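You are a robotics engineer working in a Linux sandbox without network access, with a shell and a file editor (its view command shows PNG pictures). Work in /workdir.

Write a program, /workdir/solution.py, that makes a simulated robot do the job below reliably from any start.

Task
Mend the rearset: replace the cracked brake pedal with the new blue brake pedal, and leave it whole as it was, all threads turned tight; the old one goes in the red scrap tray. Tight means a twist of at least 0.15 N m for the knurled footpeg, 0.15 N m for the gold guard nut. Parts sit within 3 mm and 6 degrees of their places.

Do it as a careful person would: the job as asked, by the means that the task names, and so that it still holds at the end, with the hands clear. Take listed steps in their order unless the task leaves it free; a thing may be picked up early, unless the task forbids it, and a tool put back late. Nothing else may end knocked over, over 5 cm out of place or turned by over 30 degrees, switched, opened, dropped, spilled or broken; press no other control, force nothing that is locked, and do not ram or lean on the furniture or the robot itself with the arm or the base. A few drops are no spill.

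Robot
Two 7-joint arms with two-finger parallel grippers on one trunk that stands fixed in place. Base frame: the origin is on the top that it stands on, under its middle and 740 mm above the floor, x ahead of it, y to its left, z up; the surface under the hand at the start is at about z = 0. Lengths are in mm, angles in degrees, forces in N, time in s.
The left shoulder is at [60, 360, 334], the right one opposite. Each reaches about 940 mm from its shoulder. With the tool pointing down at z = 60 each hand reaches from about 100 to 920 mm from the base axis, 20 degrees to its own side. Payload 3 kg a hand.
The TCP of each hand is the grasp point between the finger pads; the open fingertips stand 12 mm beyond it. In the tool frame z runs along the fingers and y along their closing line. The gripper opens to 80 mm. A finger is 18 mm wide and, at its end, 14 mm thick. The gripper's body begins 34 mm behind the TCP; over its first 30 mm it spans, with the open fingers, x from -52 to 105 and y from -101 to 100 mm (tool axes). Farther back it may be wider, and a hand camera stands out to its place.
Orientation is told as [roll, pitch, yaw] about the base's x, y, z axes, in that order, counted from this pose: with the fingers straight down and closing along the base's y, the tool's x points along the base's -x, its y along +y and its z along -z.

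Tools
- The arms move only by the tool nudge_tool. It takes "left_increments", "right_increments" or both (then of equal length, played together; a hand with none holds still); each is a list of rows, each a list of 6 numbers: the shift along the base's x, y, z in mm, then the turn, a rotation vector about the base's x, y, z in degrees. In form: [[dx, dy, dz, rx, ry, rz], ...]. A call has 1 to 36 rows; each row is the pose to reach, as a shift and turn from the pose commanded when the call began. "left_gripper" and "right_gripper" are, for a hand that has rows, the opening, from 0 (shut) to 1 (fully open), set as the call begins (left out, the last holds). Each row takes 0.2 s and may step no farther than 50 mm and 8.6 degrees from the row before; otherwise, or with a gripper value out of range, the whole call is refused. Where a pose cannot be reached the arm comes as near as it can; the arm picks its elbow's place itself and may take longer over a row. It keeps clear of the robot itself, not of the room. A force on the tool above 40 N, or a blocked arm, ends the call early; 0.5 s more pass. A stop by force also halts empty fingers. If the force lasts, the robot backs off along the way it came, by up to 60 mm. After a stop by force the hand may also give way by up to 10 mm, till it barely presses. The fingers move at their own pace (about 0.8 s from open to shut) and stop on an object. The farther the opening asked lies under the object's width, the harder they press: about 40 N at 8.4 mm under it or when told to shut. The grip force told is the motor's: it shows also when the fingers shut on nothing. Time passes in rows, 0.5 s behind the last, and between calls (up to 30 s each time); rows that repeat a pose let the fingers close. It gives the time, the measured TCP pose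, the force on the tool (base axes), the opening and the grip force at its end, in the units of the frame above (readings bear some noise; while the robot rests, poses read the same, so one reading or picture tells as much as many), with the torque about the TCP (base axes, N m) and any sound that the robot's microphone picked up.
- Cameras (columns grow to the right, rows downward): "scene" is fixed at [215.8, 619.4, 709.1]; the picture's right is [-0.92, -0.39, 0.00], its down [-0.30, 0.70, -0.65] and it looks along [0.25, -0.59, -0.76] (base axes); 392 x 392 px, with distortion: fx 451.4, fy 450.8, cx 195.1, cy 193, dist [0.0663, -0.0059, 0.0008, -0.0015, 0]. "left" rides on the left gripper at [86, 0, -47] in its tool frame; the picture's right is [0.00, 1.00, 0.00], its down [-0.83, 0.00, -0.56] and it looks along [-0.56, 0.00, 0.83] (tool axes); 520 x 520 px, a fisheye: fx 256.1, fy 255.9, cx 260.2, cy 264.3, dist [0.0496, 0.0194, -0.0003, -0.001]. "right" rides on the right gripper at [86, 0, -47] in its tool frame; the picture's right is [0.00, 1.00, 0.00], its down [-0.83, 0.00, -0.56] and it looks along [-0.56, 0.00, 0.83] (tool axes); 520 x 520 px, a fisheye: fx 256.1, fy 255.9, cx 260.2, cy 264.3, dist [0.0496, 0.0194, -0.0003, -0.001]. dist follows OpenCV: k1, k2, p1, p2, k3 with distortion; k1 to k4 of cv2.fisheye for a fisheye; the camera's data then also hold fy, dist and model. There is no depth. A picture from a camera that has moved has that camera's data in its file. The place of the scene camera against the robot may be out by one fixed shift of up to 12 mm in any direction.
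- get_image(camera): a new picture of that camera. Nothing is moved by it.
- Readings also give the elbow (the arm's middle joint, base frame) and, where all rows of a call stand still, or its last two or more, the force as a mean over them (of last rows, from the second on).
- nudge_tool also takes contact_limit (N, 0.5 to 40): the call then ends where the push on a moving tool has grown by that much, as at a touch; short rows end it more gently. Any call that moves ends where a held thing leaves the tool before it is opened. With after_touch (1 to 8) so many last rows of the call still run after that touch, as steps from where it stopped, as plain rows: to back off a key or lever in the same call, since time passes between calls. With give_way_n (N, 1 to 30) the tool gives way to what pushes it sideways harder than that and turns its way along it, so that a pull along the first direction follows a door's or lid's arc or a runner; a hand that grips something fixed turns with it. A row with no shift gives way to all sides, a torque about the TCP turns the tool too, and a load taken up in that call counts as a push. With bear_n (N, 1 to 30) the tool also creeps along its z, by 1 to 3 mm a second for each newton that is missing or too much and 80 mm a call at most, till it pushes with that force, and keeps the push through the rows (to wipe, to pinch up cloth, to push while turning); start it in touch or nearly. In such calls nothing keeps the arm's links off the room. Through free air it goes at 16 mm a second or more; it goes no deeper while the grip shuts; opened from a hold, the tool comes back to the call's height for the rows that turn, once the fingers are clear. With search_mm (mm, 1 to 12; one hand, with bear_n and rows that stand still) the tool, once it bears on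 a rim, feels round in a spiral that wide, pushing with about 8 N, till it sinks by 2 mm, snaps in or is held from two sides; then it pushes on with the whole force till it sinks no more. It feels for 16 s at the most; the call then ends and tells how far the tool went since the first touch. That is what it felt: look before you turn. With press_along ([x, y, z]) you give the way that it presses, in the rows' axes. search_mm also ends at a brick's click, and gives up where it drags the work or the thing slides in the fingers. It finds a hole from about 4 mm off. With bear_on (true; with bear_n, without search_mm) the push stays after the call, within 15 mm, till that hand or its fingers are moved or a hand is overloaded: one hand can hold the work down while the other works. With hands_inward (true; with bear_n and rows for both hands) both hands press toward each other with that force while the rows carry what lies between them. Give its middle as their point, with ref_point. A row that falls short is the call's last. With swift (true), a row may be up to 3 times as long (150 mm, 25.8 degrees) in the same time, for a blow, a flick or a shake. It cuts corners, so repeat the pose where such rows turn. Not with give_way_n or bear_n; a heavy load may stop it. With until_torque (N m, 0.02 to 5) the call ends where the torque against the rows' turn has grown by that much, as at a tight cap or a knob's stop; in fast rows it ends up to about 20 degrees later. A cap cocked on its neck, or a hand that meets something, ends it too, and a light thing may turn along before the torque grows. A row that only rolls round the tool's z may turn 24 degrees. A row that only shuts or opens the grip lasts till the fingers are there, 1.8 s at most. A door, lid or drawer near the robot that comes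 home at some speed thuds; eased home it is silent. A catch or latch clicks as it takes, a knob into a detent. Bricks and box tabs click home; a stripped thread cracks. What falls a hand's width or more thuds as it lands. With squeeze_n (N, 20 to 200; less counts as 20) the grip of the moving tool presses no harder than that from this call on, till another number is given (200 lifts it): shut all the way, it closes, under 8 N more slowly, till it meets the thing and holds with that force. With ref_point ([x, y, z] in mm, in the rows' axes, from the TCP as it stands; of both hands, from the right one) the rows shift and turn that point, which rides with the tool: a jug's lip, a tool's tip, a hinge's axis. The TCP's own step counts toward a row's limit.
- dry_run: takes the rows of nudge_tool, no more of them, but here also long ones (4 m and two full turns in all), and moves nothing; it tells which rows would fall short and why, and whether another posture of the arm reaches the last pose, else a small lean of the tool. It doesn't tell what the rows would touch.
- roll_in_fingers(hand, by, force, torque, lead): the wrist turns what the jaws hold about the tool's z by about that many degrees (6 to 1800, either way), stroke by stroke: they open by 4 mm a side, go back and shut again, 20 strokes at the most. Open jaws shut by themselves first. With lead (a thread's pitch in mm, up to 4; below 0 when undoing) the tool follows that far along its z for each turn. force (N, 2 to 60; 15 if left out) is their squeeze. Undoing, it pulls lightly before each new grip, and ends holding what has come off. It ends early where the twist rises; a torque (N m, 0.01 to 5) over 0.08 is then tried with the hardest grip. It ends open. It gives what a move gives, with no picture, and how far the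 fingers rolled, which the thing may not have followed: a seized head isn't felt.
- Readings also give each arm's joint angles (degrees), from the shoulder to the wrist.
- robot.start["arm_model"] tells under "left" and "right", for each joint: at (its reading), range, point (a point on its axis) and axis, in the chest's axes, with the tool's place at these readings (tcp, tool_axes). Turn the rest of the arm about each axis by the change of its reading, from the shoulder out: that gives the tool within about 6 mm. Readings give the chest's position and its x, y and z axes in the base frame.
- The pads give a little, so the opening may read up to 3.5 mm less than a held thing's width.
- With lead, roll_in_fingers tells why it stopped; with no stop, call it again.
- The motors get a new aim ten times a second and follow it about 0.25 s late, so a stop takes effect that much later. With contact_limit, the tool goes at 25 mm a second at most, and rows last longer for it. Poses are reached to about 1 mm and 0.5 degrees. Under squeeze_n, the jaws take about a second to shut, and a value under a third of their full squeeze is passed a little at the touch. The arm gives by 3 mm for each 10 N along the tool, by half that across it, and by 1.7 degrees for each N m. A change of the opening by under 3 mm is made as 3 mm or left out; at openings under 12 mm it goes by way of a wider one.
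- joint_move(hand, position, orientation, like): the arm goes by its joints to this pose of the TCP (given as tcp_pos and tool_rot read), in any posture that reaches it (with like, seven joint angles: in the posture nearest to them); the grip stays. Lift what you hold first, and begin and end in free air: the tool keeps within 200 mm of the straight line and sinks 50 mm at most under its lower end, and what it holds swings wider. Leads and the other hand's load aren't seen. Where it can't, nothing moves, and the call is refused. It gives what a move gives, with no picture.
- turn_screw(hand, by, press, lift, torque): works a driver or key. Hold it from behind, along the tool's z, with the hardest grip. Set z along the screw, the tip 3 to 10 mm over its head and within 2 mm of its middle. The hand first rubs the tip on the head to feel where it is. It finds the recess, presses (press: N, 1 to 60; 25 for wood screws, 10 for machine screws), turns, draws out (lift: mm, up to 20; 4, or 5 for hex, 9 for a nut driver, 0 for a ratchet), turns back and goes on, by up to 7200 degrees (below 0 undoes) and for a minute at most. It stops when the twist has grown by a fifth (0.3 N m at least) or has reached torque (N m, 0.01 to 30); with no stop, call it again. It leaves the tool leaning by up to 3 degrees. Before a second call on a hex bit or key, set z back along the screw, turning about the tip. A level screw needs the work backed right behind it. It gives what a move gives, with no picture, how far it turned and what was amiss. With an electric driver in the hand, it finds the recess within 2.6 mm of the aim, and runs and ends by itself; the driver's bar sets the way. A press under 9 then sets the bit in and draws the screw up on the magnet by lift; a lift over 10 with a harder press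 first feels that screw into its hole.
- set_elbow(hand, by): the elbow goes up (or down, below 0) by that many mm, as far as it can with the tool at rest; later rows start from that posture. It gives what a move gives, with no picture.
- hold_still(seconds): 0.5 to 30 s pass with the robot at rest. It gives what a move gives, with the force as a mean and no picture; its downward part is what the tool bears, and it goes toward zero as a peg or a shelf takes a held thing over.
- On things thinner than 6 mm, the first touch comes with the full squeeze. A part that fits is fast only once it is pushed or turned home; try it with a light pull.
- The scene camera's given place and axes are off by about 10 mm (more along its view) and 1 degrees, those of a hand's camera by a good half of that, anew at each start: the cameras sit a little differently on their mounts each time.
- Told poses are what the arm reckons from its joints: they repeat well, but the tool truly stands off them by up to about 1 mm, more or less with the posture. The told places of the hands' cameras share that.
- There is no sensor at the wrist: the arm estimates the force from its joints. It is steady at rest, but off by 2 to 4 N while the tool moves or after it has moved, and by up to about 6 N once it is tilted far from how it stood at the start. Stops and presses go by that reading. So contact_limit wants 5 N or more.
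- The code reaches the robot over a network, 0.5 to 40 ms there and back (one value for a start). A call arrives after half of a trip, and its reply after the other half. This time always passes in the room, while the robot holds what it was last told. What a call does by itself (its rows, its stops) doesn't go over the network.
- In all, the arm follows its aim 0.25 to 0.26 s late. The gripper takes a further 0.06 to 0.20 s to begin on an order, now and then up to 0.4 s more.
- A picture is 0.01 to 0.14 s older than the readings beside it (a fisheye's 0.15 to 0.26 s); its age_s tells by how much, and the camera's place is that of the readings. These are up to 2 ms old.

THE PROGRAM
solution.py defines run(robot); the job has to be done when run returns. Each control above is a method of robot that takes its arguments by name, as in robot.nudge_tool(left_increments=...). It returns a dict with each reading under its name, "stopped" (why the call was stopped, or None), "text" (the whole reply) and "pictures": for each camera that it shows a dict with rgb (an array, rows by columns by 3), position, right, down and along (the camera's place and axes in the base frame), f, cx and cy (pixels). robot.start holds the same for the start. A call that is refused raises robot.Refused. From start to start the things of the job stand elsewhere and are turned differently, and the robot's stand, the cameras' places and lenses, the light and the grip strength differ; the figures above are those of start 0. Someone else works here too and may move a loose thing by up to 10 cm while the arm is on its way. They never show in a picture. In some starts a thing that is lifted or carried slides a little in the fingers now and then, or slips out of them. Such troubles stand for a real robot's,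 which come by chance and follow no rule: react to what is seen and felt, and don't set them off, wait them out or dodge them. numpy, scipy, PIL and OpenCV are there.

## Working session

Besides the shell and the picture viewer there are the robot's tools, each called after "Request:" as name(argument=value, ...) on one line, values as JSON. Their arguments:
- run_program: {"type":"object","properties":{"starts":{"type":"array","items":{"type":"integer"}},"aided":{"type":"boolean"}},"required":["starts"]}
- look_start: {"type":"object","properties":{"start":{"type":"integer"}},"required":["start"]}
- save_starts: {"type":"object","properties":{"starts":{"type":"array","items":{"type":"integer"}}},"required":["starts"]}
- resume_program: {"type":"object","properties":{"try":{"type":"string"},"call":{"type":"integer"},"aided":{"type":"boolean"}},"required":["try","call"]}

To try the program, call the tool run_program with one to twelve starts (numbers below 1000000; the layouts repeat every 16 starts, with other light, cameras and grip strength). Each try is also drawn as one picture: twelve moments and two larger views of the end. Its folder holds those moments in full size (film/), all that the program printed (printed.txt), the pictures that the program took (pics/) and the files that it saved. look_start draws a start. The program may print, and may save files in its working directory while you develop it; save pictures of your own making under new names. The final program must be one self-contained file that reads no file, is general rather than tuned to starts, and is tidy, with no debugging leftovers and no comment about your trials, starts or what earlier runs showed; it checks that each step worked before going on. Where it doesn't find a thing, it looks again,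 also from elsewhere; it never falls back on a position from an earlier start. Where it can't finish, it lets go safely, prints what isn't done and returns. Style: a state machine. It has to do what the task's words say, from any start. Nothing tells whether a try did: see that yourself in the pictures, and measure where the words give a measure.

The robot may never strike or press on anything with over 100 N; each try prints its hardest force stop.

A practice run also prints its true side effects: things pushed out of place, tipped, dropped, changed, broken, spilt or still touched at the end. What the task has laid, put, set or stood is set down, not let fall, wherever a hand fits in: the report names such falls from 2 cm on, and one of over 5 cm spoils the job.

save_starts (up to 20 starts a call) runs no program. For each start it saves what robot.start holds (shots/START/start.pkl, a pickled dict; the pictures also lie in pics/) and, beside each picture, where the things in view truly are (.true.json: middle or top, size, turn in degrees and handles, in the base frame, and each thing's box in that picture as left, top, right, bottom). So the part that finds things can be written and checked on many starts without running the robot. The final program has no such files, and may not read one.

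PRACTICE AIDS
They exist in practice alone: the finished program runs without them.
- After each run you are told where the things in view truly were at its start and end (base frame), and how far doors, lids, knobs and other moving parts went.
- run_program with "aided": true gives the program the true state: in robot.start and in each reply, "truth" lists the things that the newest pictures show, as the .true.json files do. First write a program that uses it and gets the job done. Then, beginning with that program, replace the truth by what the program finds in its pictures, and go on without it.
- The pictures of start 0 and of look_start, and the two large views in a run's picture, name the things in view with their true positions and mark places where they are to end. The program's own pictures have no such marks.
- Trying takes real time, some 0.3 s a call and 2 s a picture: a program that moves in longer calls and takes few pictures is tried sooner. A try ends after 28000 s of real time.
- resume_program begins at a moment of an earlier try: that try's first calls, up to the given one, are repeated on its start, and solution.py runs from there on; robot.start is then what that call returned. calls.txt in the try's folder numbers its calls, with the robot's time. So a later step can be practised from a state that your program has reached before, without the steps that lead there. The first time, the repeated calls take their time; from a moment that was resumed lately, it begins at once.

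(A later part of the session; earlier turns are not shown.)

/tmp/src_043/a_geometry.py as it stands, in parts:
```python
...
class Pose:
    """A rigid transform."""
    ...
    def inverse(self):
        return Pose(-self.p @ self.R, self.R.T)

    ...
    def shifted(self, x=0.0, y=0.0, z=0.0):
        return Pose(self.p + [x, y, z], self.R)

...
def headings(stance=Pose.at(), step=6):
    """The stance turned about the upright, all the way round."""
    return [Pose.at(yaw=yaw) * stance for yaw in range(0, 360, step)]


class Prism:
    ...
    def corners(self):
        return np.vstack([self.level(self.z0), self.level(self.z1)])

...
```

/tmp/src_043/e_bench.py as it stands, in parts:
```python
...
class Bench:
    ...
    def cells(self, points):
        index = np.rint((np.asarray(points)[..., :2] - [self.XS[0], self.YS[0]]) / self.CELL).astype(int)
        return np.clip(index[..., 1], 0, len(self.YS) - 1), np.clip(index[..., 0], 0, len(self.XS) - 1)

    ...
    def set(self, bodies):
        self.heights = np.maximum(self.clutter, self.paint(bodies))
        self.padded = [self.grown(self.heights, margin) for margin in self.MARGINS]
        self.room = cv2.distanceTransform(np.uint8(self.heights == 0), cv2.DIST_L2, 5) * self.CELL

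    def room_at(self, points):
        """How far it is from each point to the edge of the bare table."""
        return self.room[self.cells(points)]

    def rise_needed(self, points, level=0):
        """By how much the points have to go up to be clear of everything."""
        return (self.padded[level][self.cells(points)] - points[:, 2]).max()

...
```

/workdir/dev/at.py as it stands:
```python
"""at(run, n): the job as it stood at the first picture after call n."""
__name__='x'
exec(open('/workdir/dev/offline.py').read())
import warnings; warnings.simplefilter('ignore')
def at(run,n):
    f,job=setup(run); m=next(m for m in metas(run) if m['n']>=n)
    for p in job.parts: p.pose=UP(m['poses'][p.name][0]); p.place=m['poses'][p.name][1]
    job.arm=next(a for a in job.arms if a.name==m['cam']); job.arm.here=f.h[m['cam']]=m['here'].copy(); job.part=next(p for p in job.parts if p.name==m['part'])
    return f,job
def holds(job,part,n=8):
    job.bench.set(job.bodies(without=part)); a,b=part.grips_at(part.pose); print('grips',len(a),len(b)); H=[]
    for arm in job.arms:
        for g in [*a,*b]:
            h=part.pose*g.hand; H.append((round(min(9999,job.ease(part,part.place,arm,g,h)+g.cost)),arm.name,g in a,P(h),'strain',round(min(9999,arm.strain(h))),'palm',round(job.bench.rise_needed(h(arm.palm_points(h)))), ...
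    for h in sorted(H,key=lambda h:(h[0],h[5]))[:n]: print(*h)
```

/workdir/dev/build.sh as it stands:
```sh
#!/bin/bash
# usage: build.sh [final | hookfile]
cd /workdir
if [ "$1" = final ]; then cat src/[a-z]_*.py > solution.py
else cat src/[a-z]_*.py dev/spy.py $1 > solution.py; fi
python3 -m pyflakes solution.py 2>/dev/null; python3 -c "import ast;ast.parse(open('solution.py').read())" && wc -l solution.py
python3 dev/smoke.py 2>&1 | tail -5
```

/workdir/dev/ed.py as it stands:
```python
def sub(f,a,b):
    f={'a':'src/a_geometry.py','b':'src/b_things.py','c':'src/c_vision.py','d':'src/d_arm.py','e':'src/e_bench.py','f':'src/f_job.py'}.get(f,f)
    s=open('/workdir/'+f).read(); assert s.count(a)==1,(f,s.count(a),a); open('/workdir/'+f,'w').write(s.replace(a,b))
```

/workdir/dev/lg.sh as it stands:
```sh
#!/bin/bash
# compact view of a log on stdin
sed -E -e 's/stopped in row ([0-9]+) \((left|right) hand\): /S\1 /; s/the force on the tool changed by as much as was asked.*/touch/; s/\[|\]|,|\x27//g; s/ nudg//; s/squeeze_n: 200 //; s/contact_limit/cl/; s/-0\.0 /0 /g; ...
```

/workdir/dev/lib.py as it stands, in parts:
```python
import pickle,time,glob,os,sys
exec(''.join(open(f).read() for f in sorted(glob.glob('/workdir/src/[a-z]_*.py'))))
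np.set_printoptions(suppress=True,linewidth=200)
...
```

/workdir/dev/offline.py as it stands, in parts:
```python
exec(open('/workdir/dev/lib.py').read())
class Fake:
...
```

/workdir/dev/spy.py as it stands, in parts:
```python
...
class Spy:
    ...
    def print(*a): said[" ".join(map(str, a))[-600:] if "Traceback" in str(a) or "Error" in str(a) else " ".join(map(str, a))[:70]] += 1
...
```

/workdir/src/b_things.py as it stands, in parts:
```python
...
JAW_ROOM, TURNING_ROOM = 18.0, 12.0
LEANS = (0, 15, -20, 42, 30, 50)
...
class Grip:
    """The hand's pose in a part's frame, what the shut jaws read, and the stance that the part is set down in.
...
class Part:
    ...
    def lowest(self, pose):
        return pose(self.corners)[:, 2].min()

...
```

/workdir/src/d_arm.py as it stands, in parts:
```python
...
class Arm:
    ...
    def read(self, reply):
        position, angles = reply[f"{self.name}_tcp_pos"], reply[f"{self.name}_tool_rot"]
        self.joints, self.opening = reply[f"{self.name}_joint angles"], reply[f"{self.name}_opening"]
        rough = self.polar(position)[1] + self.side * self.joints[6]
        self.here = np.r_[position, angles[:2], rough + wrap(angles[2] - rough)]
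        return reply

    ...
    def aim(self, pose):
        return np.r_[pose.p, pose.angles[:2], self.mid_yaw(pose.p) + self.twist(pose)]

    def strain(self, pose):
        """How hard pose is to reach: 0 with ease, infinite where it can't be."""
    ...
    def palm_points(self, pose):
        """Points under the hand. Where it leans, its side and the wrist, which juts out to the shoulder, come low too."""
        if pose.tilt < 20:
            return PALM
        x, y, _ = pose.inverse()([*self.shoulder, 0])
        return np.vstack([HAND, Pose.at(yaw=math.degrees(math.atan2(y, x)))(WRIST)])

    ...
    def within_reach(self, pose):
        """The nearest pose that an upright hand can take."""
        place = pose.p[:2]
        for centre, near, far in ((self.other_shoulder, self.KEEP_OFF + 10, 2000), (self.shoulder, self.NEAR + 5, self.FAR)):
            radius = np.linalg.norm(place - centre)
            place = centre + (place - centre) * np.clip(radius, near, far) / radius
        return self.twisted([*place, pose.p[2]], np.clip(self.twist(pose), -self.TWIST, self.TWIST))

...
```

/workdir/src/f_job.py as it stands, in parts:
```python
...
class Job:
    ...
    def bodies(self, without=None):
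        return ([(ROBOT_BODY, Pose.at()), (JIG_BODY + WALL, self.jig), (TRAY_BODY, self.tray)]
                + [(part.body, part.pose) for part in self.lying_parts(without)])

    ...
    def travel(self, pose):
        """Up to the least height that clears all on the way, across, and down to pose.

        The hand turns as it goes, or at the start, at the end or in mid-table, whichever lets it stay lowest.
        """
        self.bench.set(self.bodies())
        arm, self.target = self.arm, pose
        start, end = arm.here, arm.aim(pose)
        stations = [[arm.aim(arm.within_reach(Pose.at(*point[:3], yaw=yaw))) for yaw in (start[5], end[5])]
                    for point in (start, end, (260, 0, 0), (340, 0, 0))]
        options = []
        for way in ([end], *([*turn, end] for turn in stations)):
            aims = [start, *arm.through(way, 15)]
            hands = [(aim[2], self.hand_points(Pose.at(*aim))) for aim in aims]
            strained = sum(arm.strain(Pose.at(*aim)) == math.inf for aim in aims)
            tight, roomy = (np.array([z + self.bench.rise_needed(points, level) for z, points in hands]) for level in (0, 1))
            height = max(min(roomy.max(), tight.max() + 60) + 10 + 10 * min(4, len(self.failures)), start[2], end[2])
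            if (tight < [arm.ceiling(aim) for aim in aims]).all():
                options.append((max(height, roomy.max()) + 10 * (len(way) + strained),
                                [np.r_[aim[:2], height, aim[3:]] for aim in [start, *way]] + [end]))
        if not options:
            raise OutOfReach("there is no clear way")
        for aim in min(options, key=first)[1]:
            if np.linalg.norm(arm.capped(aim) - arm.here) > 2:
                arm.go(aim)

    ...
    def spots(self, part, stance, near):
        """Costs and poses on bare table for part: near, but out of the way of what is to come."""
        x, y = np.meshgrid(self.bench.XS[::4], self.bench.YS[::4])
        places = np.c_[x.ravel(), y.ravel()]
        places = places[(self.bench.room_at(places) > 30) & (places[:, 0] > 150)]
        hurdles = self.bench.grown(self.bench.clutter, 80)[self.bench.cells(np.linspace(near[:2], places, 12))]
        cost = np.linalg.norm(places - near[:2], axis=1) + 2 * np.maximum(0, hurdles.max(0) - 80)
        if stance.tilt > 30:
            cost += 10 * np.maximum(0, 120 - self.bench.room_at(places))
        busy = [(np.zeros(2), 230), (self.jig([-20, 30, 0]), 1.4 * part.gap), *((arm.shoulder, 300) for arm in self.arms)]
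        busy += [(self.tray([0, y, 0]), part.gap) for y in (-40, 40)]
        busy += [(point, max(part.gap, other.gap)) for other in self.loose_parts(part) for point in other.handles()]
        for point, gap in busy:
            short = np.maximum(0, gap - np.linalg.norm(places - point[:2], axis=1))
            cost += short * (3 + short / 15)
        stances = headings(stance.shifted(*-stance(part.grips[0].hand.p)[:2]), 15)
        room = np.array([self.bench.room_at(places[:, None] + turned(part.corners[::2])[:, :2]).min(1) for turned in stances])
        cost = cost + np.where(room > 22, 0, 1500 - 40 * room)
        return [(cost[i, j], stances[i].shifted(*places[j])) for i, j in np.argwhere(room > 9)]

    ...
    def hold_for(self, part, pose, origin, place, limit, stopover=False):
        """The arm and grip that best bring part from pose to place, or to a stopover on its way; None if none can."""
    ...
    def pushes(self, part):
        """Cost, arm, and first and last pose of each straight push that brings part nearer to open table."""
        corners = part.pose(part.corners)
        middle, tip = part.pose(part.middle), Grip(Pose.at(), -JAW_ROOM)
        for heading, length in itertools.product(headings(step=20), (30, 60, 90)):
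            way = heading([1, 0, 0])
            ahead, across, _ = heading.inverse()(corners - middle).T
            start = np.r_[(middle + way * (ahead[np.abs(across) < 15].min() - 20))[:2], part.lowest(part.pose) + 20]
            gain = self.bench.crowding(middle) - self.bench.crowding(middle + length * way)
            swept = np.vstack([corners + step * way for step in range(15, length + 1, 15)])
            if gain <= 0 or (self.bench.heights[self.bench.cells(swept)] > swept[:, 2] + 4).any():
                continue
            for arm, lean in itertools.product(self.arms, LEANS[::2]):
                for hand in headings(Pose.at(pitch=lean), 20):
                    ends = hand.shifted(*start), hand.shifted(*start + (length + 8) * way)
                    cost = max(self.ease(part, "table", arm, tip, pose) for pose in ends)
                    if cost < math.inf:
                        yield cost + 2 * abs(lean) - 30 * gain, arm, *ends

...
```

Request:
resume_program(try="025_start2", call=402, aided=true)

```text
start 2: the program ran to its end; ended at 854 s after 76 calls; force stops 0; side effects: rs worn is still touched; picture: runs/048_start2/film.png
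truly, at the start (base frame, mm): blue brake pedal middle [314.0, -302.0, 23.0], turned 114.0 degrees; heel guard middle [286.0, 1.0, 64.0], turned -85.0 degrees; knurled footpeg middle [263.0, -52.0, 87.0], turned -85.0 degrees; gold guard nut middle [302.0, 26.0, 66.0], turned -85.0 degrees; gold guard nut middle [313.0, -23.0, 66.0], turned -85.0 degrees; cracked brake pedal middle [262.0, -91.0, 53.0], turned -85.0 degrees; red scrap tray top [301.0, 193.0, 4.0], turned -85.0 degrees; awning silicone spray can middle [700.0, -494.0, 107.0], turned -85.0 degrees; rearset leaflet middle [606.0, 44.0, 133.0], turned -76.0 degrees; awning degreaser can middle [613.0, 462.0, 107.0], turned -85.0 degrees; awning copper paste tin middle [581.0, -510.0, 34.0], turned -85.0 degrees; steel drip pan middle [526.0, -510.0, 10.0], turned -85.0 degrees
truly, at the end (base frame, mm): blue brake pedal middle [314.0, -302.0, 23.0], turned 114.0 degrees; heel guard middle [226.0, -363.0, 10.0], turned 91.0 degrees; knurled footpeg middle [482.0, -150.0, 40.0], turned 16.0 degrees; gold guard nut middle [441.0, -310.0, 8.0], turned 153.0 degrees; gold guard nut middle [401.0, -11.0, 8.0], turned -22.0 degrees; cracked brake pedal middle [263.0, -91.0, 53.0], turned -85.0 degrees; red scrap tray middle [301.0, 193.0, 15.0], turned -85.0 degrees; rearset leaflet middle [606.0, 44.0, 133.0], turned -76.0 degrees; awning degreaser can middle [613.0, 462.0, 107.0], turned -85.0 degrees
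dev stop
```

```bash
cd /workdir && awk '/^VERIFY/{p=1} p' runs/048_start2/log.txt | awk '/^CARRY/{p=1} p' | head -40 | grep -v "^   = " | dev/lg.sh 150
```

```text
CARRY heel guard t=782
 40 784 R 4x0 0 103.8 0 0 0 -> 494 -326.8 127.9 -0.2 -20.3 -50.4 F -0.3 -2.7 -1.3 op 72.4 j 93 25 -76 155 23 12 49 
 41 785 R 4x0 0 0.2 15.8 12.8 -0.2 -> 494.5 -326.7 128.4 0.1 0.3 -50.6 F -1.8 -3.6 1.1 op 72.4 j 75 12 -67 149 24 29 38 
 42 787 R 8x-0.5 -0.1 -0.3 -0.2 -0.2 50.6 -> 493.9 -326.7 128.1 0.2 -0.2 -0.1 F 0.1 -2.5 0.5 op 72.4 j 64 8 -57 150 15 27 -6 
 43 790 R 11x-282 -37 0 -0.1 72.2 0.2 -> 211.2 -363.6 127.7 0.1 72.3 0.3 F -1.2 -1.9 -1.6 op 72.4 j 60 22 -55 153 12 88 -16 
 44 791 R 3x0.7 -0.1 -54.1 0 -0.3 -0.2 -> 211.7 -364.1 73.7 0 71.8 -0.1 F -3.2 -2.6 -2.1 op 72.4 j 53 34 -45 150 20 82 -22 
 T heel 202 -352 82 91 tilt 76 27 138 inhand -10.9 12.1 -6.6 91.1
LAY heel guard t=791
 45 793 R 7x0.2 0.4 -26.1 0 0.2 0.1 {cl: 9} -> 212.6 -363.5 48 0.1 71.9 -0.1 F -4.2 -4 -3 op 72.4 j 51 40 -41 148 23 80 -24 
 46 795 R 15x-0.7 -0.2 -16.4 0 0.1 0.2 {cl: 6} -> 212.6 -363.9 41.7 0.7 72 0.8 F -2.7 -3.2 0 op 72.4 j 50 41 -40 148 24 80 -24 S8 touch
 T heel 203 -351 51 91 tilt 76 -5 106 inhand -11.8 13. -6.2 90.2
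RELEASE heel guard t=795
 47 796 R 1x0 0 0 0 0 0 {gripper: 1} -> 212.6 -363.9 41.7 0.7 72 0.8 F -2.8 -3.3 -0.4 op 80 j 50 41 -40 148 24 80 -24 
 48 797 R 4x0 0 45 0 0 0 -> 212.5 -363.4 86.7 0.7 72 0.8 F -3.8 -3 -2.8 op 80 j 54 31 -46 151 18 84 -20 
 T heel 226 -363 10 91 tilt 0 0 19 inhand 77.1 0.1 -10.9 90.2
VERIFY heel guard t=797
 T heel 226 -363 10 91 tilt 0 0 19 inhand 77.1 0.1 -10.9 90.2
SEARCH heel guard t=797
 49 800 R 10x0 0 343.3 0 0 0 -> 211.6 -363.3 429.9 0.7 71.9 0.7 F -1.1 -3 -0.1 op 80 j 47 -36 -43 139 3 138 28 
 50 802 R 11x298.3 -6.5 0.1 -0.9 -71.9 -1.2 -> 510.7 -370 430.7 -0.3 0.3 -1.3 F -0.8 -1.1 0 op 80 j 56 -31 -46 124 -22 80 19 
 51 804 R 8x-82.1 -248.1 -0.7 0.2 -0.4 -33.7 -> 427.8 -618.1 429.1 0.2 -0.2 -35.1 F -0.5 -2.9 1.5 op 80 j 34 -40 -53 124 -31 83 27 
 52 808 L 17x-50.3 -576.4 -0.5 -0.1 0 -80.1 -> 377.7 41.5 429.9 0 -0.1 -44.9 F 0.5 0.3 0.5 op 38.4 j 25 -21 18 125 6 75 -5 
 53 809 L set_ {by: 300} -> 378.1 41.8 430 0 -0.1 -44.8 F 0.4 0.4 0.5 op 38.4 j 25 -21 18 125 6 75 -5 {left hand out of reach approached as fa: row 1}
 54 814 L 19x-97.8 -419.6 -250 0.1 0.1 -19 -> 279.8 -377.6 179.8 0.2 0.1 -63.9 F 0.2 0.8 0.6 op 38.4 j 58 54 25 62 -22 68 19 
 55 815 L 4x0.5 -0.2 -95.8 -0.2 0.1 0.1 -> 280.7 -377.7 83.8 0 -0.1 -63.9 F -0.3 -0.3 1 op 38.4 j 59 62 23 63 -24 60 19 
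 57 PIC left
 58 820 L 16x3.6 34 0 0.1 -0.1 -106.1 -> 285.2 -343.8 83.9 -0.2 0.1 -170 F -0.7 -0.5 0.7 op 38.4 j 46 60 38 75 -39 59 -80 
 60 PIC left
 T heel 226 -363 10 91 tilt 0 0 19 inhand 61.8 8.7 -73.9 -99.1
PLAN heel guard t=821
 61 823 L 4x0 0 96 0 0 0 -> 284.6 -344.4 180.5 -0.2 0.1 -169.9 F -0.2 -0.2 0.4 op 38.4 j 44 52 43 74 -36 67 -81 
 62 827 L 19x-87.9 275.7 206.5 -0.2 -0.1 97.6 -> 196.6 -68.3 386.6 0.1 0 -72.2 F 0.6 -0.4 -1.1 op 38.4 j 26 -26 41 130 18 71 -14 
 63 832 L 23x252.6 654.1 43.4 -0.1 0 102.3 -> 448.5 586.2 430.4 0 -0.2 30.1 F 1.5 0.2 1 op 38.4 j -24 -20 -5 125 -2 75 2 
 64 833 L 2x-19.9 31.9 -0.4 -0.1 0.2 4.9 -> 429.5 617.5 429.7 -0.3 0.2 35 F -0.4 -0.9 0.1 op 38.4 j -26 -20 -8 125 -2 75 2 
 65 837 R 17x-49.6 576.3 0.9 -0.2 0.2 80.1 -> 378.6 -41.7 430.3 -0.2 0.2 45.2 F 0.1 -3.7 -0.2 op 80 j 80 -23 -29 125 -12 76 10 
 66 838 R set_ {by: 300} -> 379 -42.1 430.2 -0.1 0.2 45.2 F 1.2 -3 0.3 op 80 j 63 -21 -16 125 -6 75 5 {right hand out of reach approached as f: row 1}
```

```bash
cd /workdir && python3 - <<'EOF'
exec(open('dev/ed.py').read())
sub('f', """        places = places[(self.bench.room_at(places) > 30) & (places[:, 0] > 150)]
""", """        reachable = np.all([np.linalg.norm(places - arm.shoulder, axis=1) > arm.KEEP_OFF + 30 for arm in self.arms], axis=0)
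        places = places[reachable & (self.bench.room_at(places) > 30) & (places[:, 0] > 150)]
""")
sub('f', """            swept = np.vstack([corners + step * way for step in range(15, length + 1, 15)])
            if gain <= 0 or (self.bench.heights[self.bench.cells(swept)] > swept[:, 2] + 4).any():
                continue
""", """            swept = np.array([corners + step * way for step in range(0, length + 1, 15)])
            grazing = (self.bench.heights[self.bench.cells(swept)] > corners[:, 2] + 4).sum(1)
            if gain <= 0 or grazing.max() > grazing[0] or grazing[-1] > grazing[0] / 3:
                continue
""")
EOF
cat > /tmp/t2.py <<'EOF'
exec(open('/workdir/dev/at.py').read())
run,n,pose='032_start59',273,Pose.at(280.45, 92.36, 25.33, -162.74, -10.25, -109.55)
f,job=at(run,n); g=job.parts[3]; g.pose=pose; g.place='astray'
for i in range(4):
    job.bench.set(job.bodies(without=g))
    h=[(l,a,job.hold_for(g,g.pose,g.place,'table',l,a)) for l,a in itertools.product(job.LIMITS,(False,True))]
    h=[(l,a,x[0].name,P(g.pose*x[1].hand)) for l,a,x in h if x]
    if h: print(h[0]); break
    ps=sorted(job.pushes(g),key=first)
    for p in ps[:3]: print(round(p[0]),p[1].name,P(p[2]),P(p[3]))
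    if not ps: break
    d=ps[0][3].p-ps[0][2].p; g.pose=Pose.at(*(g.pose.p+d)[:2],19.8,-166,0,g.pose.yaw); print('->',P(g.pose))
EOF
python3 /tmp/t2.py
```

```text
(no output)
```

```bash
cd /workdir && cat >> /tmp/t2.py <<'EOF'
part=g; corners = part.pose(part.corners); middle, tip = part.pose(part.middle), Grip(Pose.at(), -JAW_ROOM)
for yaw in (0,170,180,190):
    heading=Pose.at(yaw=yaw); way = heading([1, 0, 0]); ahead, across, _ = heading.inverse()(corners - middle).T
    start = np.r_[(middle + way * (ahead[np.abs(across) < 15].min() - 20))[:2], part.lowest(part.pose) + 20]
    swept = np.array([corners + step * way for step in range(0, 121, 15)])
    print(yaw,start.round(),(job.bench.heights[job.bench.cells(swept)] > corners[:, 2] + 4).sum(1))
    for L in (30,60,90):
        r=[]
        for arm, lean in itertools.product(job.arms, LEANS[::2]):
            for hand in headings(Pose.at(pitch=lean), 20):
                ends = hand.shifted(*start), hand.shifted(*start + (L + 8) * way)
                r.append((max(job.bench.rise_needed(p(arm.palm_points(p))) for p in ends).round(),max(arm.strain(p) for p in ends),arm.name,lean,round(hand.yaw)))
        print('  ',L,sorted(r)[:2])
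EOF
python3 /tmp/t2.py
```

```text
0 [188.  85.  19.] [35 35 35 35 35 30 22 16 36]
   30 [(np.float64(-1.0), np.float64(264.46731285410533), 'right', 30, 80), (np.float64(-1.0), inf, 'right', 30, 100)]
   60 [(np.float64(-1.0), np.float64(264.46731285410533), 'right', 30, 80), (np.float64(-1.0), inf, 'right', 30, 100)]
   90 [(np.float64(-1.0), np.float64(264.46731285410533), 'right', 30, 80), (np.float64(-1.0), inf, 'right', 30, 100)]
170 [313.  75.  19.] [35 24 19 20 21 17 12  9  3]
   30 [(np.float64(16.0), np.float64(127.04935757908493), 'right', 30, 120), (np.float64(16.0), inf, 'left', 30, 120)]
   60 [(np.float64(16.0), np.float64(221.25709716095406), 'right', 30, 120), (np.float64(19.0), 15.219100225996328, 'right', 0, -140)]
   90 [(np.float64(16.0), inf, 'right', 30, 120), (np.float64(19.0), 15.219100225996328, 'right', 0, -140)]
180 [317.  85.  19.] [35 26 13  3  0  0  0  0  0]
   30 [(np.float64(4.0), 32.710973915532804, 'left', 0, -120), (np.float64(4.0), 35.031839780793575, 'right', 0, -120)]
   60 [(np.float64(12.0), np.float64(208.36378241220564), 'right', 30, 120), (np.float64(19.0), 11.965464427481052, 'right', 0, 0)]
   90 [(np.float64(12.0), np.float64(278.3118700163423), 'right', 30, 120), (np.float64(19.0), 15.031839780793575, 'right', 0, -140)]
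190 [320.  96.  19.] [35 28 24 18 16 12  1  5  4]
   30 [(np.float64(7.0), np.float64(132.94425706078204), 'right', 30, 120), (np.float64(13.0), inf, 'left', -20, -60)]
   60 [(np.float64(7.0), np.float64(197.0079462296349), 'right', 30, 120), (np.float64(17.0), np.float64(168.0500746240212), 'right', 30, 100)]
   90 [(np.float64(7.0), np.float64(249.07786511727642), 'right', 30, 120), (np.float64(10.0), 14.590681675697624, 'right', 0, 0)]
```

```bash
cd /workdir && python3 - <<'EOF'
exec(open('dev/ed.py').read())
sub('f', """            swept = np.array([corners + step * way for step in range(0, length + 1, 15)])
            grazing = (self.bench.heights[self.bench.cells(swept)] > corners[:, 2] + 4).sum(1)
            if gain <= 0 or grazing.max() > grazing[0] or grazing[-1] > grazing[0] / 3:
                continue
""", """            swept = np.vstack([corners + step * way for step in range(15, length + 1, 15)])
            if gain <= 0 or (self.bench.heights[self.bench.cells(swept)] > swept[:, 2] + 4).any():
                continue
""")
EOF
cat dev/off_all.sh; sed -n 60,100p dev/offline.py; time dev/off_all.sh 2>&1 | cut -c1-260
```

```text
#!/bin/bash
cd /workdir
(python3 dev/offline.py $(awk 'NR%2' dev/all) & python3 dev/offline.py $(awk 'NR%2==0' dev/all); wait) 2>&1 | sed 's/start//' | awk '{print $1%16, $0}' | sort -n | awk '{printf "%s[%s c%s n%s z%s%s] ", ($1!=p?"\nL"$1" ":""), $3,$5,$6,$7,($8?" "$8" "$9" "$10" "$11" "$12" "$13" "$14:""); p=$1} BEGIN{p=-1}' | tr '\n' ' '; echo
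            a=job.arm; a.go(a.aim(a.twisted(a.here[:3]+[0,0,8],30))); job.grip=Grip(Pose.at(z=job.part.grips[0].hand.p[2]),job.grip.width); return State.LIFT
        job.unscrew=uns
        job.out_of_place=lambda parts: []
        job.inspect=lambda: State.DONE
        def down():
            a=job.arm; a.go(a.aim(job.goal*job.grip.hand)); hs=[p[2] for p in f.paths[n0[0]:]]
            out.append('%s:%s>%s r%.0f/%.0f tw%.0f/%.0f z%.0f'%(a.name[0].upper(),job.part.name[:2]+job.part.name[-1],job.bound_for[:2],r0[0],a.polar(a.here)[0],r0[1],a.twist(a.pose),max(hs)))
            if job.bound_for!='jig': extra.append((job.part.body,job.goal,(255,60,60)))
            return State.RELEASE
        n0=[0]; r0=[0,0]; lift=job.lift
        def lift2():
            n0[0]=len(f.paths); r0[:]=job.arm.polar(job.arm.here)[0],job.arm.twist(job.arm.pose); return lift()
        job.lift=lift2; job.lay=job.mount=down
        state=State.PLAN
        try:
            while state is not State.DONE: f.state=state.name; state=getattr(job,state.name.lower())()
        except Trouble as e: out.append('TROUBLE %s'%e)
        print(run[4:],'w%.0f %.0f'%(f.wall,f.t),min(f.clear.values()),len(out),max(int(o.split(' z')[-1]) for o in out if ' z' in o),(f.worst,' | '.join(out)) if len(sys.argv)<6 else out[-1]*('TROUBLE' in out[-1])); ims.append(picture(job,f,extra))
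    sheet(ims,3)
 L0 [w223 c22 n10 z142] [w223 c10 n10 z139]  L1 [w202 c7 n11 z173] [w203 c7 n11 z173] [w204 c7 n11 z173]  L2 [w255 c19 n10 z139] [w255 c19 n10 z139] [w255 c19 n10 z139]  L3 [w263 c17 n10 z139] [w264 c17 n10 z139]  L4 [w195 c9 n10 z142] [w195 c9 n10 z142]  L5 [
real	1m7.662s
user	2m7.224s
sys	0m0.732s
```

```bash
cd /workdir && (python3 dev/offline.py $(cat dev/all16)) 2>&1 | sed 's/start//' | awk '{printf "L%d %s c%s n%s z%s | ", $1%16,$2,$4,$5,$6}'; echo; python3 dev/offline.py 032_start59 | cut -c1-900; sed -n 326,335p runs/032_start59/log.txt | dev/lg.sh 200
```

```text
L15 w231 c17 n10 z139 | L10 w246 c4 n11 z142 | L4 w195 c9 n10 z142 | L8 w244 c15 n10 z139 | L0 w223 c10 n10 z139 | L1 w204 c7 n11 z173 | L2 w255 c19 n10 z139 | L3 w264 c17 n10 z139 | L5 w211 c16 n11 z279 | L6 w209 c21 n10 z142 | L7 w169 c6 n10 z189 | L9 w96 c13 n11 z256 | L11 w196 c14 n10 z216 | L12 w243 c18 n11 z139 | L13 w261 c10 n10 z202 | L14 w183 c-1 n10 z216 | 
start59 w196 319 14 10 216 (('rset leaflet', [558.0, 3.0, 133.0], [420.0, 193.0, 265.0], -89.0, 'GRASP', 'guard nut 2', [465.0, -170.0, 70.0, 0.0, 0.0, 0.0]), 'L:fog>ta r424/450 tw30/67 z142 | R:gu1>ta r454/434 tw30/-83 z98 | R:gu2>ta r412/407 tw30/-73 z96 | R:hed>ta r427/421 tw-23/11 z216 | R:crl>tr r367/623 tw-28/-119 z96 | L:bll>ji r607/424 tw32/13 z96 | R:hed>ji r421/427 tw11/-23 z216 | L:gu2>ji r641/427 tw101/110 z106 | R:gu1>ji r434/454 tw-83/110 z106 | L:fog>ji r450/424 tw97/110 z142')
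 249 511 R 8x-0.9 -0.1 -8 0.1 -0.1 0 {cl: 9} -> 226.4 32.6 72.9 0 0.1 89 F -0.3 -1.1 1.7 op 29.6 j 6 24 53 147 -48 26 12 
 250 512 R 1x0 0 0 0 0 0 {gripper: 0} -> 226.4 32.6 72.9 0.1 0.1 89 F -0.2 -0.8 1.5 op 11.3 j 6 24 53 147 -48 26 12 
 = right heel guard jig pose 226.91 32.72 54 0 0 -91.04 grip 0.13 0 18.9 0 0.1 180 goal 420 -170 0 0 0 0 table cpu 0.1
 T heel 252 19 64 -91 tilt 0 54 73 inhand -13.1 -25.8 -8.9 -180
LIFT heel guard t=512
 251 514 R 6x0 0 21 0 0 0 {cl: 15} -> 226.4 32.9 93.6 0.1 0.1 89 F -1.4 -1.2 -1.5 op 11.3 j 0 21 60 148 -42 27 8 
 T heel 252 19 84 -91 tilt 0 75 94 inhand -13.4 -25.9 -9.6 -180
CARRY heel guard t=514
 252 515 R 4x0 0 102.4 0 0 0 -> 226.7 33.5 195.8 0.1 0.1 89 F 1 0 -0.4 op 0 j -44 21 108 149 -30 43 0 S4 the held thing left the tool; the commanded pose is now the measured one 
TROUBLE the right arm S4 the held thing left the tool
```

View /tmp/m.png

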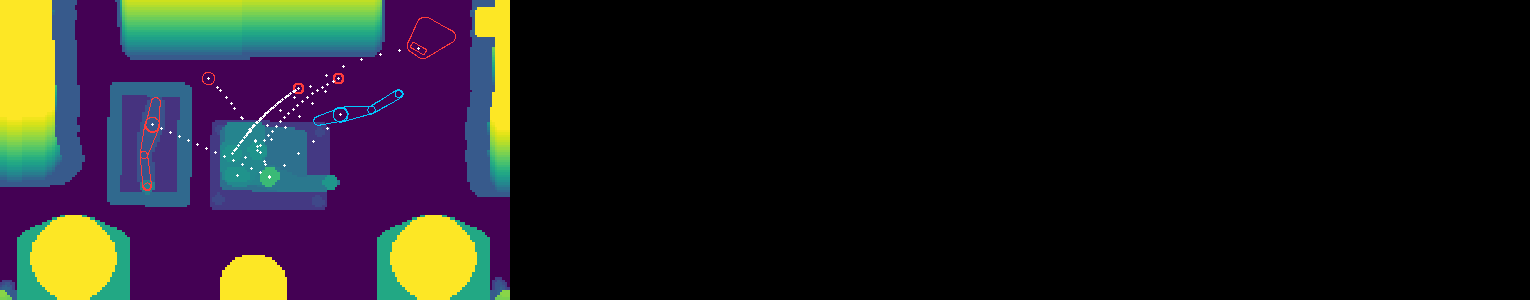

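```bash
cd /workdir && cat > dev/heights.sh <<'EOF'
#!/bin/bash
cd /workdir
cat dev/all16 | tr ' ' '\n' | xargs -P2 -n4 python3 dev/offline.py 2>&1 | python3 -c "
import sys,re
rows=[]
for l in sys.stdin:
    if not l.startswith('start'): print(l[:200]); continue
    w=l.split(); rows.append((int(w[0][5:])%16,w[1],'t'+w[2],'c'+w[3],' '.join(a+b for a,b in re.findall(r'[LR]:(..).>.. r\S+ tw\S+ z(\d+)',l)),'TROUBLE'*('TROUBLE' in l)))
for r in sorted(rows): print(*r)
"
EOF
chmod +x dev/heights.sh; dev/heights.sh; python3 - <<'EOF'
exec(open('dev/ed.py').read())
sub('f', """        The hand turns as it goes, or at the start, at the end or in mid-table, whichever lets it stay lowest.
""", """        The hand turns as it goes, or at the start, at the end or in mid-table, or it goes round
        by the robot's side of what stands in the way, whichever lets it stay lowest.
""")
sub('f', """        options = []
        for way in ([end], *([*turn, end] for turn in stations)):
""", """        stations += [[arm.aim(arm.within_reach(Pose.at(*start + share * (end - start)).shifted(-back)))]
                     for share in (0.3, 0.5, 0.7, 0.9) for back in (50, 100)]
        options = []
        for way in ([end], *([*detour, end] for detour in stations)):
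""")
EOF
echo; dev/heights.sh
```

```text
0 w223 t238 c10 fo131 gu97 gu96 he119 cr96 bl87 he119 gu106 gu106 fo139 
1 w204 t288 c7 fo131 gu98 gu96 he111 cr96 bl173 bl96 he111 gu106 gu106 fo139 
2 w255 t270 c19 fo131 gu98 gu95 he101 cr96 bl96 he111 gu106 gu106 fo139 
3 w264 t254 c17 fo131 gu99 gu96 he101 cr96 bl96 he111 gu106 gu106 fo139 
4 w195 t238 c9 fo142 gu98 gu96 he111 cr96 bl96 he111 gu106 gu106 fo142 
5 w211 t311 c16 fo131 gu98 gu96 he279 cr96 bl68 bl106 he279 gu106 gu106 fo139 
6 w209 t298 c21 fo142 gu98 gu96 he101 cr96 bl96 he111 gu106 gu106 fo142 
7 w169 t274 c6 fo189 gu97 gu96 he101 cr156 bl156 he111 gu106 gu106 fo189 
8 w244 t265 c15 fo131 gu97 gu96 he101 cr96 bl96 he111 gu106 gu106 fo139 
9 w96 t294 c13 fo142 gu99 gu96 he256 cr96 bl128 bl146 he256 gu106 gu106 fo142 
10 w246 t316 c4 fo142 gu99 gu96 he101 cr96 bl68 bl96 he111 gu106 gu106 fo142 
11 w196 t320 c14 fo142 gu99 gu96 he216 cr96 bl96 he216 gu106 gu106 fo142 
12 w243 t295 c18 fo131 gu97 gu96 he111 cr96 bl68 bl87 he111 gu106 gu106 fo139 
13 w261 t241 c10 fo202 gu99 gu96 he111 cr96 bl96 he111 gu106 gu106 fo202 
14 w183 t291 c-1 fo131 gu98 gu104 he129 cr96 bl96 he216 gu116 gu106 fo142 
15 w231 t299 c17 fo131 gu98 gu116 he111 cr96 bl87 he111 gu116 gu106 fo139 

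0 w223 t236 c10 fo131 gu97 gu96 he101 cr96 bl87 he119 gu106 gu106 fo139 
1 w204 t286 c7 fo131 gu98 gu96 he111 cr96 bl158 bl96 he111 gu106 gu106 fo139 
2 w255 t270 c19 fo131 gu98 gu95 he101 cr96 bl96 he111 gu106 gu106 fo139 
3 w264 t253 c17 fo131 gu99 gu96 he101 cr96 bl96 he111 gu106 gu106 fo139 
4 w195 t235 c9 fo142 gu98 gu96 he111 cr96 bl96 he111 gu106 gu106 fo142 
5 w211 t310 c16 fo131 gu98 gu96 he136 cr96 bl68 bl87 he186 gu106 gu106 fo139 
6 w209 t298 c21 fo142 gu98 gu96 he101 cr96 bl96 he111 gu106 gu106 fo142 
7 w169 t274 c6 fo189 gu97 gu96 he101 cr156 bl156 he111 gu106 gu106 fo189 
8 w244 t265 c15 fo131 gu97 gu96 he101 cr96 bl96 he111 gu106 gu106 fo139 
9 w96 t281 c13 fo142 gu99 gu96 he156 cr96 bl128 bl106 he236 gu106 gu106 fo142 
10 w246 t316 c4 fo142 gu99 gu96 he101 cr96 bl68 bl96 he111 gu106 gu106 fo142 
11 w196 t319 c14 fo142 gu99 gu96 he101 cr96 bl96 he111 gu106 gu106 fo142 
12 w243 t295 c18 fo131 gu97 gu96 he111 cr96 bl68 bl87 he111 gu106 gu106 fo139 
13 w261 t242 c10 fo202 gu99 gu96 he111 cr96 bl96 he111 gu106 gu106 fo202 
14 w183 t288 c-1 fo131 gu98 gu104 he116 cr96 bl96 he196 gu106 gu106 fo142 
15 w231 t292 c17 fo131 gu98 gu96 he111 cr96 bl87 he111 gu106 gu106 fo139 
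```

```bash
cd /workdir && sed -i 's/for share in (0.3, 0.5, 0.7, 0.9)/for share in (0.1, 0.3, 0.5, 0.7, 0.9)/' src/f_job.py && cat dev/all16 && python3 dev/offline.py $(tr ' ' '\n' < dev/all16 | awk -F'start' '($2%16==7||$2%16==13||$2%16==14||$2%16==9)') | cut -c1-800 && python3 -c "
import cv2
im=cv2.imread('/tmp/m.png'); print(im.shape)"
```

```text
017_start15
017_start26
017_start4
017_start8
019_start32
019_start33
019_start34
019_start35
019_start37
019_start38
019_start39
019_start41
019_start43
019_start44
019_start45
019_start46
start39 w169 274 6 10 189 (('rset leaflet', [531.0, -67.0, 133.0], [420.0, 193.0, 265.0], -99.0, 'GRASP', 'blue pedal', [328.0, -119.0, 14.0, 0.0, 0.0, 56.0]), 'L:fog>ta r384/716 tw30/95 z189 | R:gu1>ta r457/541 tw30/-26 z97 | R:gu2>ta r411/624 tw30/-100 z96 | R:hed>ta r437/719 tw-34/77 z101 | R:crl>tr r374/627 tw-41/-126 z156 | R:bll>ji r361/374 tw-31/139 z156 | R:hed>ji r719/437 tw77/-34 z111 | R:gu2>ji r624/411 tw-100/110 z106 | R:gu1>ji r541/457 tw-26/110 z106 | L:fog>ji r716/384 tw95/110 z189')
start41 w96 280 13 11 156 (('rset leaflet', [503.0, -305.0, 133.0], [420.0, 193.0, 265.0], -98.0, 'LAY', 'guard nut 2', [320.0, -150.0, 14.0, 0.0, 0.0, -195.0]), 'L:fog>ta r507/522 tw30/36 z142 | L:gu1>ta r465/626 tw30/106 z99 | L:gu2>ta r510/572 tw30/-87 z96 | L:hed>ta r451/640 tw16/-80 z156 | L:crl>tr r507/387 tw12/-107 z96 | L:bll>ta r653/468 tw-55/36 z128 | L:bll>ji r559/507 tw-101/12 z106 | L:hed>ji r640/451 tw-80/16 z156 | L:gu2>ji r572/510 tw-87/110 z106 | L:gu1>ji r626/465 tw106/110 z106 | L:fog>ji r522/507 tw36/110 z142')
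start45 w261 242 10 10 202 (('rset leaflet', [532.0, -142.0, 133.0], [420.0, 193.0, 265.0], -103.0, 'GRASP', 'blue pedal', [295.0, -358.0, 14.0, 0.0, 0.0, -256.0]), 'L:fog>ta r440/488 tw30/58 z202 | L:gu1>ta r401/582 tw30/91 z99 | L:gu2>ta r445/520 tw30/-90 z96 | L:hed>ta r385/435 tw14/38 z111 | L:crl>tr r440/339 tw11/-112 z96 | L:bll>ji r755/440 tw-139/11 z96 | L:hed>ji r435/385 tw38/14 z111 | L:gu2>ji r520/445 tw-90/110 z106 | L:gu1>ji r582/401 tw91/110 z106 | L:fog>ji r488/440 tw88/110 z202')
start46 w183 289 -1 10 166 (('rset leaflet', [552.0, -76.0, 133.0], [420.0, 193.0, 265.0], -90.0, 'GRASP', 'guard nut 1', [380.0, 70.0, 14.0, 0.0, 0.0, 225.0]), 'L:fog>ta r394/592 tw30/98 z131 | R:gu1>ta r476/536 tw30/127 z98 | R:gu2>ta r431/344 tw30/-38 z104 | R:hed>ta r456/768 tw-33/-40 z116 | R:crl>tr r393/646 tw-39/-126 z96 | L:bll>ji r656/394 tw-38/3 z96 | L:hed>ji r449/344 tw-63/5 z166 | R:gu2>ji r344/431 tw-38/110 z106 | R:gu1>ji r536/476 tw127/110 z106 | R:fog>ji r438/393 tw-80/110 z142')
(600, 1530, 3)
```

View /tmp/m.png

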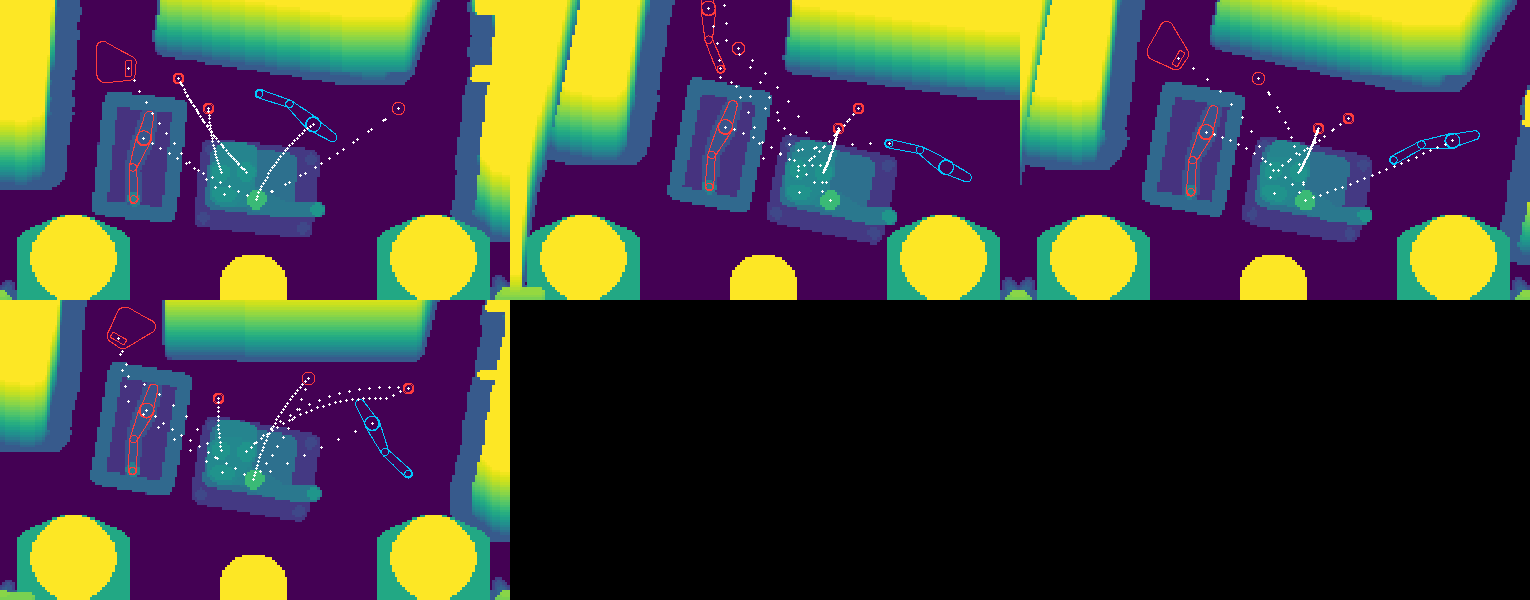

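```bash
cd /workdir && python3 - <<'EOF'
exec(open('dev/ed.py').read())
sub('f', """            height = max(min(roomy.max(), tight.max() + 60)""", """            hemmed_in = roomy > arm.HIGH
            roomy = np.where(hemmed_in, tight, roomy)
            height = max(min(roomy.max(), tight.max() + 60)""")
sub('f', "10 * (len(way) + strained),", "10 * (len(way) + strained) + 40 * hemmed_in.sum(),")
EOF
sed -n '/def travel/,/def withdraw/p' src/f_job.py; dev/heights.sh; cat dev/e2e.py | head -50
```

```text
    def travel(self, pose):
        """Up to the least height that clears all on the way, across, and down to pose.

        The hand turns as it goes, or at the start, at the end or in mid-table, or it goes round
        by the robot's side of what stands in the way, whichever lets it stay lowest.
        """
        self.bench.set(self.bodies())
        arm, self.target = self.arm, pose
        start, end = arm.here, arm.aim(pose)
        stations = [[arm.aim(arm.within_reach(Pose.at(*point[:3], yaw=yaw))) for yaw in (start[5], end[5])]
                    for point in (start, end, (260, 0, 0), (340, 0, 0))]
        stations += [[arm.aim(arm.within_reach(Pose.at(*start + share * (end - start)).shifted(-back)))]
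                     for share in (0.1, 0.3, 0.5, 0.7, 0.9) for back in (50, 100)]
        options = []
        for way in ([end], *([*detour, end] for detour in stations)):
            aims = [start, *arm.through(way, 15)]
            hands = [(aim[2], self.hand_points(Pose.at(*aim))) for aim in aims]
            strained = sum(arm.strain(Pose.at(*aim)) == math.inf for aim in aims)
            tight, roomy = (np.array([z + self.bench.rise_needed(points, level) for z, points in hands]) for level in (0, 1))
            hemmed_in = roomy > arm.HIGH
            roomy = np.where(hemmed_in, tight, roomy)
            height = max(min(roomy.max(), tight.max() + 60) + 10 + 10 * min(4, len(self.failures)), start[2], end[2])
            if (tight < [arm.ceiling(aim) for aim in aims]).all():
                options.append((max(height, roomy.max()) + 10 * (len(way) + strained) + 40 * hemmed_in.sum(),
                                [np.r_[aim[:2], height, aim[3:]] for aim in [start, *way]] + [end]))
        if not options:
            raise OutOfReach("there is no clear way")
        for aim in min(options, key=first)[1]:
            if np.linalg.norm(arm.capped(aim) - arm.here) > 2:
                arm.go(aim)

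    def withdraw(self):
0 w223 t237 c10 fo131 gu97 gu96 he101 cr96 bl87 he119 gu106 gu106 fo139 
1 w204 t286 c7 fo131 gu98 gu96 he111 cr96 bl158 bl96 he111 gu106 gu106 fo139 
2 w255 t270 c19 fo131 gu98 gu95 he101 cr96 bl96 he111 gu106 gu106 fo139 
3 w264 t254 c17 fo131 gu99 gu96 he101 cr96 bl96 he111 gu106 gu106 fo139 
4 w195 t236 c9 fo142 gu98 gu96 he111 cr96 bl96 he111 gu106 gu106 fo142 
5 w211 t310 c16 fo131 gu98 gu96 he136 cr96 bl68 bl87 he136 gu106 gu106 fo139 
6 w209 t298 c21 fo142 gu98 gu96 he101 cr96 bl96 he111 gu106 gu106 fo142 
7 w169 t281 c6 fo131 gu97 gu96 he101 cr96 bl96 he111 gu106 gu106 fo139 
8 w244 t265 c15 fo131 gu97 gu96 he101 cr96 bl96 he111 gu106 gu106 fo139 
9 w96 t280 c13 fo142 gu99 gu96 he156 cr96 bl128 bl106 he156 gu106 gu106 fo142 
10 w246 t316 c4 fo142 gu99 gu96 he101 cr96 bl68 bl96 he111 gu106 gu106 fo142 
11 w196 t319 c14 fo142 gu99 gu96 he101 cr96 bl96 he111 gu106 gu106 fo142 
12 w243 t295 c18 fo131 gu97 gu96 he111 cr96 bl68 bl87 he111 gu106 gu106 fo139 
13 w261 t241 c10 fo142 gu99 gu96 he111 cr96 bl96 he111 gu106 gu106 fo142 
14 w183 t289 c-1 fo131 gu98 gu104 he116 cr96 bl96 he166 gu106 gu106 fo142 
15 w231 t292 c17 fo131 gu98 gu96 he111 cr96 bl87 he111 gu106 gu106 fo139 
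"""Whole state machine, kinematics only; one loose thing is moved by up to 10 cm."""
__name__='x'
exec(open('/workdir/dev/offline.py').read())
import warnings,collections; warnings.simplefilter('ignore')
seed=int(sys.argv[1]); far=float(sys.argv[2]); find0=find; find=lambda v,*a,**k: v.pose if isinstance(v,Part) else find0(v,*a,**k)
import builtins; ims=[]; okc=0
for n,run in enumerate(sys.argv[3:]):
    rng=np.random.default_rng(seed*100+n); f,job=setup(run); out=[]; t0=time.time()
    job.new.pose=job.new.pose.moved(np.r_[rng.normal(0,2,2),0,0,0,rng.normal(0,1)]); extra=[(job.new.body,job.new.pose,(0,200,255))]
    print=lambda *a: out.append('<%s>'%' '.join(map(str,a)).replace('the ','')[:40])
    for a in job.arms: a.look=lambda: None
    job.single_out=lambda part,view: part
    job.find_tray=lambda: job.look_down_on(job.tray.p)
    def uns():
        a=job.arm; a.go(a.aim(a.twisted(a.here[:3]+[0,0,8],110))); job.grip=Grip(Pose.at(z=job.part.grips[0].hand.p[2]),job.grip.width); return State.LIFT
    def down():
        a=job.arm; a.go(a.aim(job.goal*job.grip.hand)); out.append(a.name[0].upper()+job.part.name[:2]+'>'+job.bound_for[:2]+'%.0f'%max(p[2] for p in f.paths[-40:]))
        if job.bound_for!='jig': extra.append((job.part.body,job.goal,(255,60,60)))
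        return State.RELEASE
    victim=[job.parts[rng.choice([0,1,2,3,5,5,5])]]; sight=job.sight; shove=job.shove
    def sight2():
        p=job.part
        if victim and p is victim[0] and p.place=='table' and far:
            victim.pop(); job.bench.set(job.bodies(without=p))
            for _ in range(200):
                q=p.pose.shifted(*Pose.at(yaw=rng.uniform(0,360))([rng.uniform(40,far),0,0]))
                if job.bench.room[job.bench.cells(q(p.corners))].min()>8: p.pose=q; break
            out.append('MOVED'); extra.append((p.body,p.pose,(255,0,255))); return State.PLAN
        return sight()
    def shove2():
        push=min(job.pushes(job.part),key=first,default=None); shove(); out.append('SHOVE')
        d=push[3].p-push[2].p; job.part.pose=job.part.pose.shifted(*d*(1-8/np.linalg.norm(d))); return State.SEARCH
    def search():
        job.part.place='table'; return State.PLAN
    job.unscrew=uns; job.out_of_place=lambda parts: []; job.inspect=lambda: State.DONE; job.lay=job.mount=down; job.sight=sight2; job.search=search; job.shove=shove2; job.ATTEMPTS=30; job.survey=lambda: State.PLAN
    job.run(); ok=not job.errands; okc+=ok
    odd=[k+('x%d'%v if v>1 else '') for k,v in collections.Counter(o for o in out if o[0] in '<S').items()]
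    if odd or time.time()-t0>15: builtins.print('L%d'%(int(run[9:])%16),'OK' if ok else 'FAIL','%.0fs'%(time.time()-t0),sum('>' in o[1:5] for o in out),' '.join(odd),flush=True)
    if not ok: ims.append(picture(job,f,extra))
builtins.print(okc,'of',n+1)
if ims: sheet(ims,3,'/tmp/e2e_%d.png'%seed)
```

```bash
cd /workdir && (python3 dev/e2e.py 1 100 $(cat dev/all16) > /tmp/e1.txt 2>&1 & python3 dev/e2e.py 2 100 $(cat dev/all16) > /tmp/e2.txt 2>&1; wait); cut -c1-200 /tmp/e1.txt /tmp/e2.txt; dev/build.sh final; rm -rf /tmp/src_049; cp -r src /tmp/src_049; awk 'length>130' solution.py | wc -l
```

```text
L0 FAIL 20s 8 <shove: no hand can get at guard nut 1>x11 <Not done: guard nut 1 to jig, footpeg to>
L14 FAIL 10s 7 <shove: no hand can get at heel guard>x11 <Not done: heel guard to jig, guard nut 2>
14 of 16
16 of 16
1530 solution.py
smoke ok
0
```

```bash
cd /workdir && cp /tmp/e2e_1.png /tmp/m.png && mkdir -p /tmp/old && sed 's#/workdir/src/#/tmp/src_037/#' dev/lib.py > /tmp/old/lib.py && sed 's#/workdir/dev/lib.py#/tmp/old/lib.py#' dev/offline.py > /tmp/old/offline.py && sed 's#/workdir/dev/offline.py#/tmp/old/offline.py#; s#/tmp/e2e_#/tmp/old/e2e_#' dev/e2e.py > /tmp/old/e2e.py && (for s in 1 3; do python3 /tmp/old/e2e.py $s 100 $(cat dev/all16); done > /tmp/e1.txt 2>&1 & python3 dev/e2e.py 3 100 $(cat dev/all16) > /tmp/e2.txt 2>&1; wait); cut -c1-150 /tmp/e1.txt; echo new; cut -c1-150 /tmp/e2.txt
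```

```text
L14 FAIL 8s 7 <shove: no hand can get at heel guard>x11 <Not done: heel guard to jig, guard nut 2>
15 of 16
16 of 16
new
16 of 16
```

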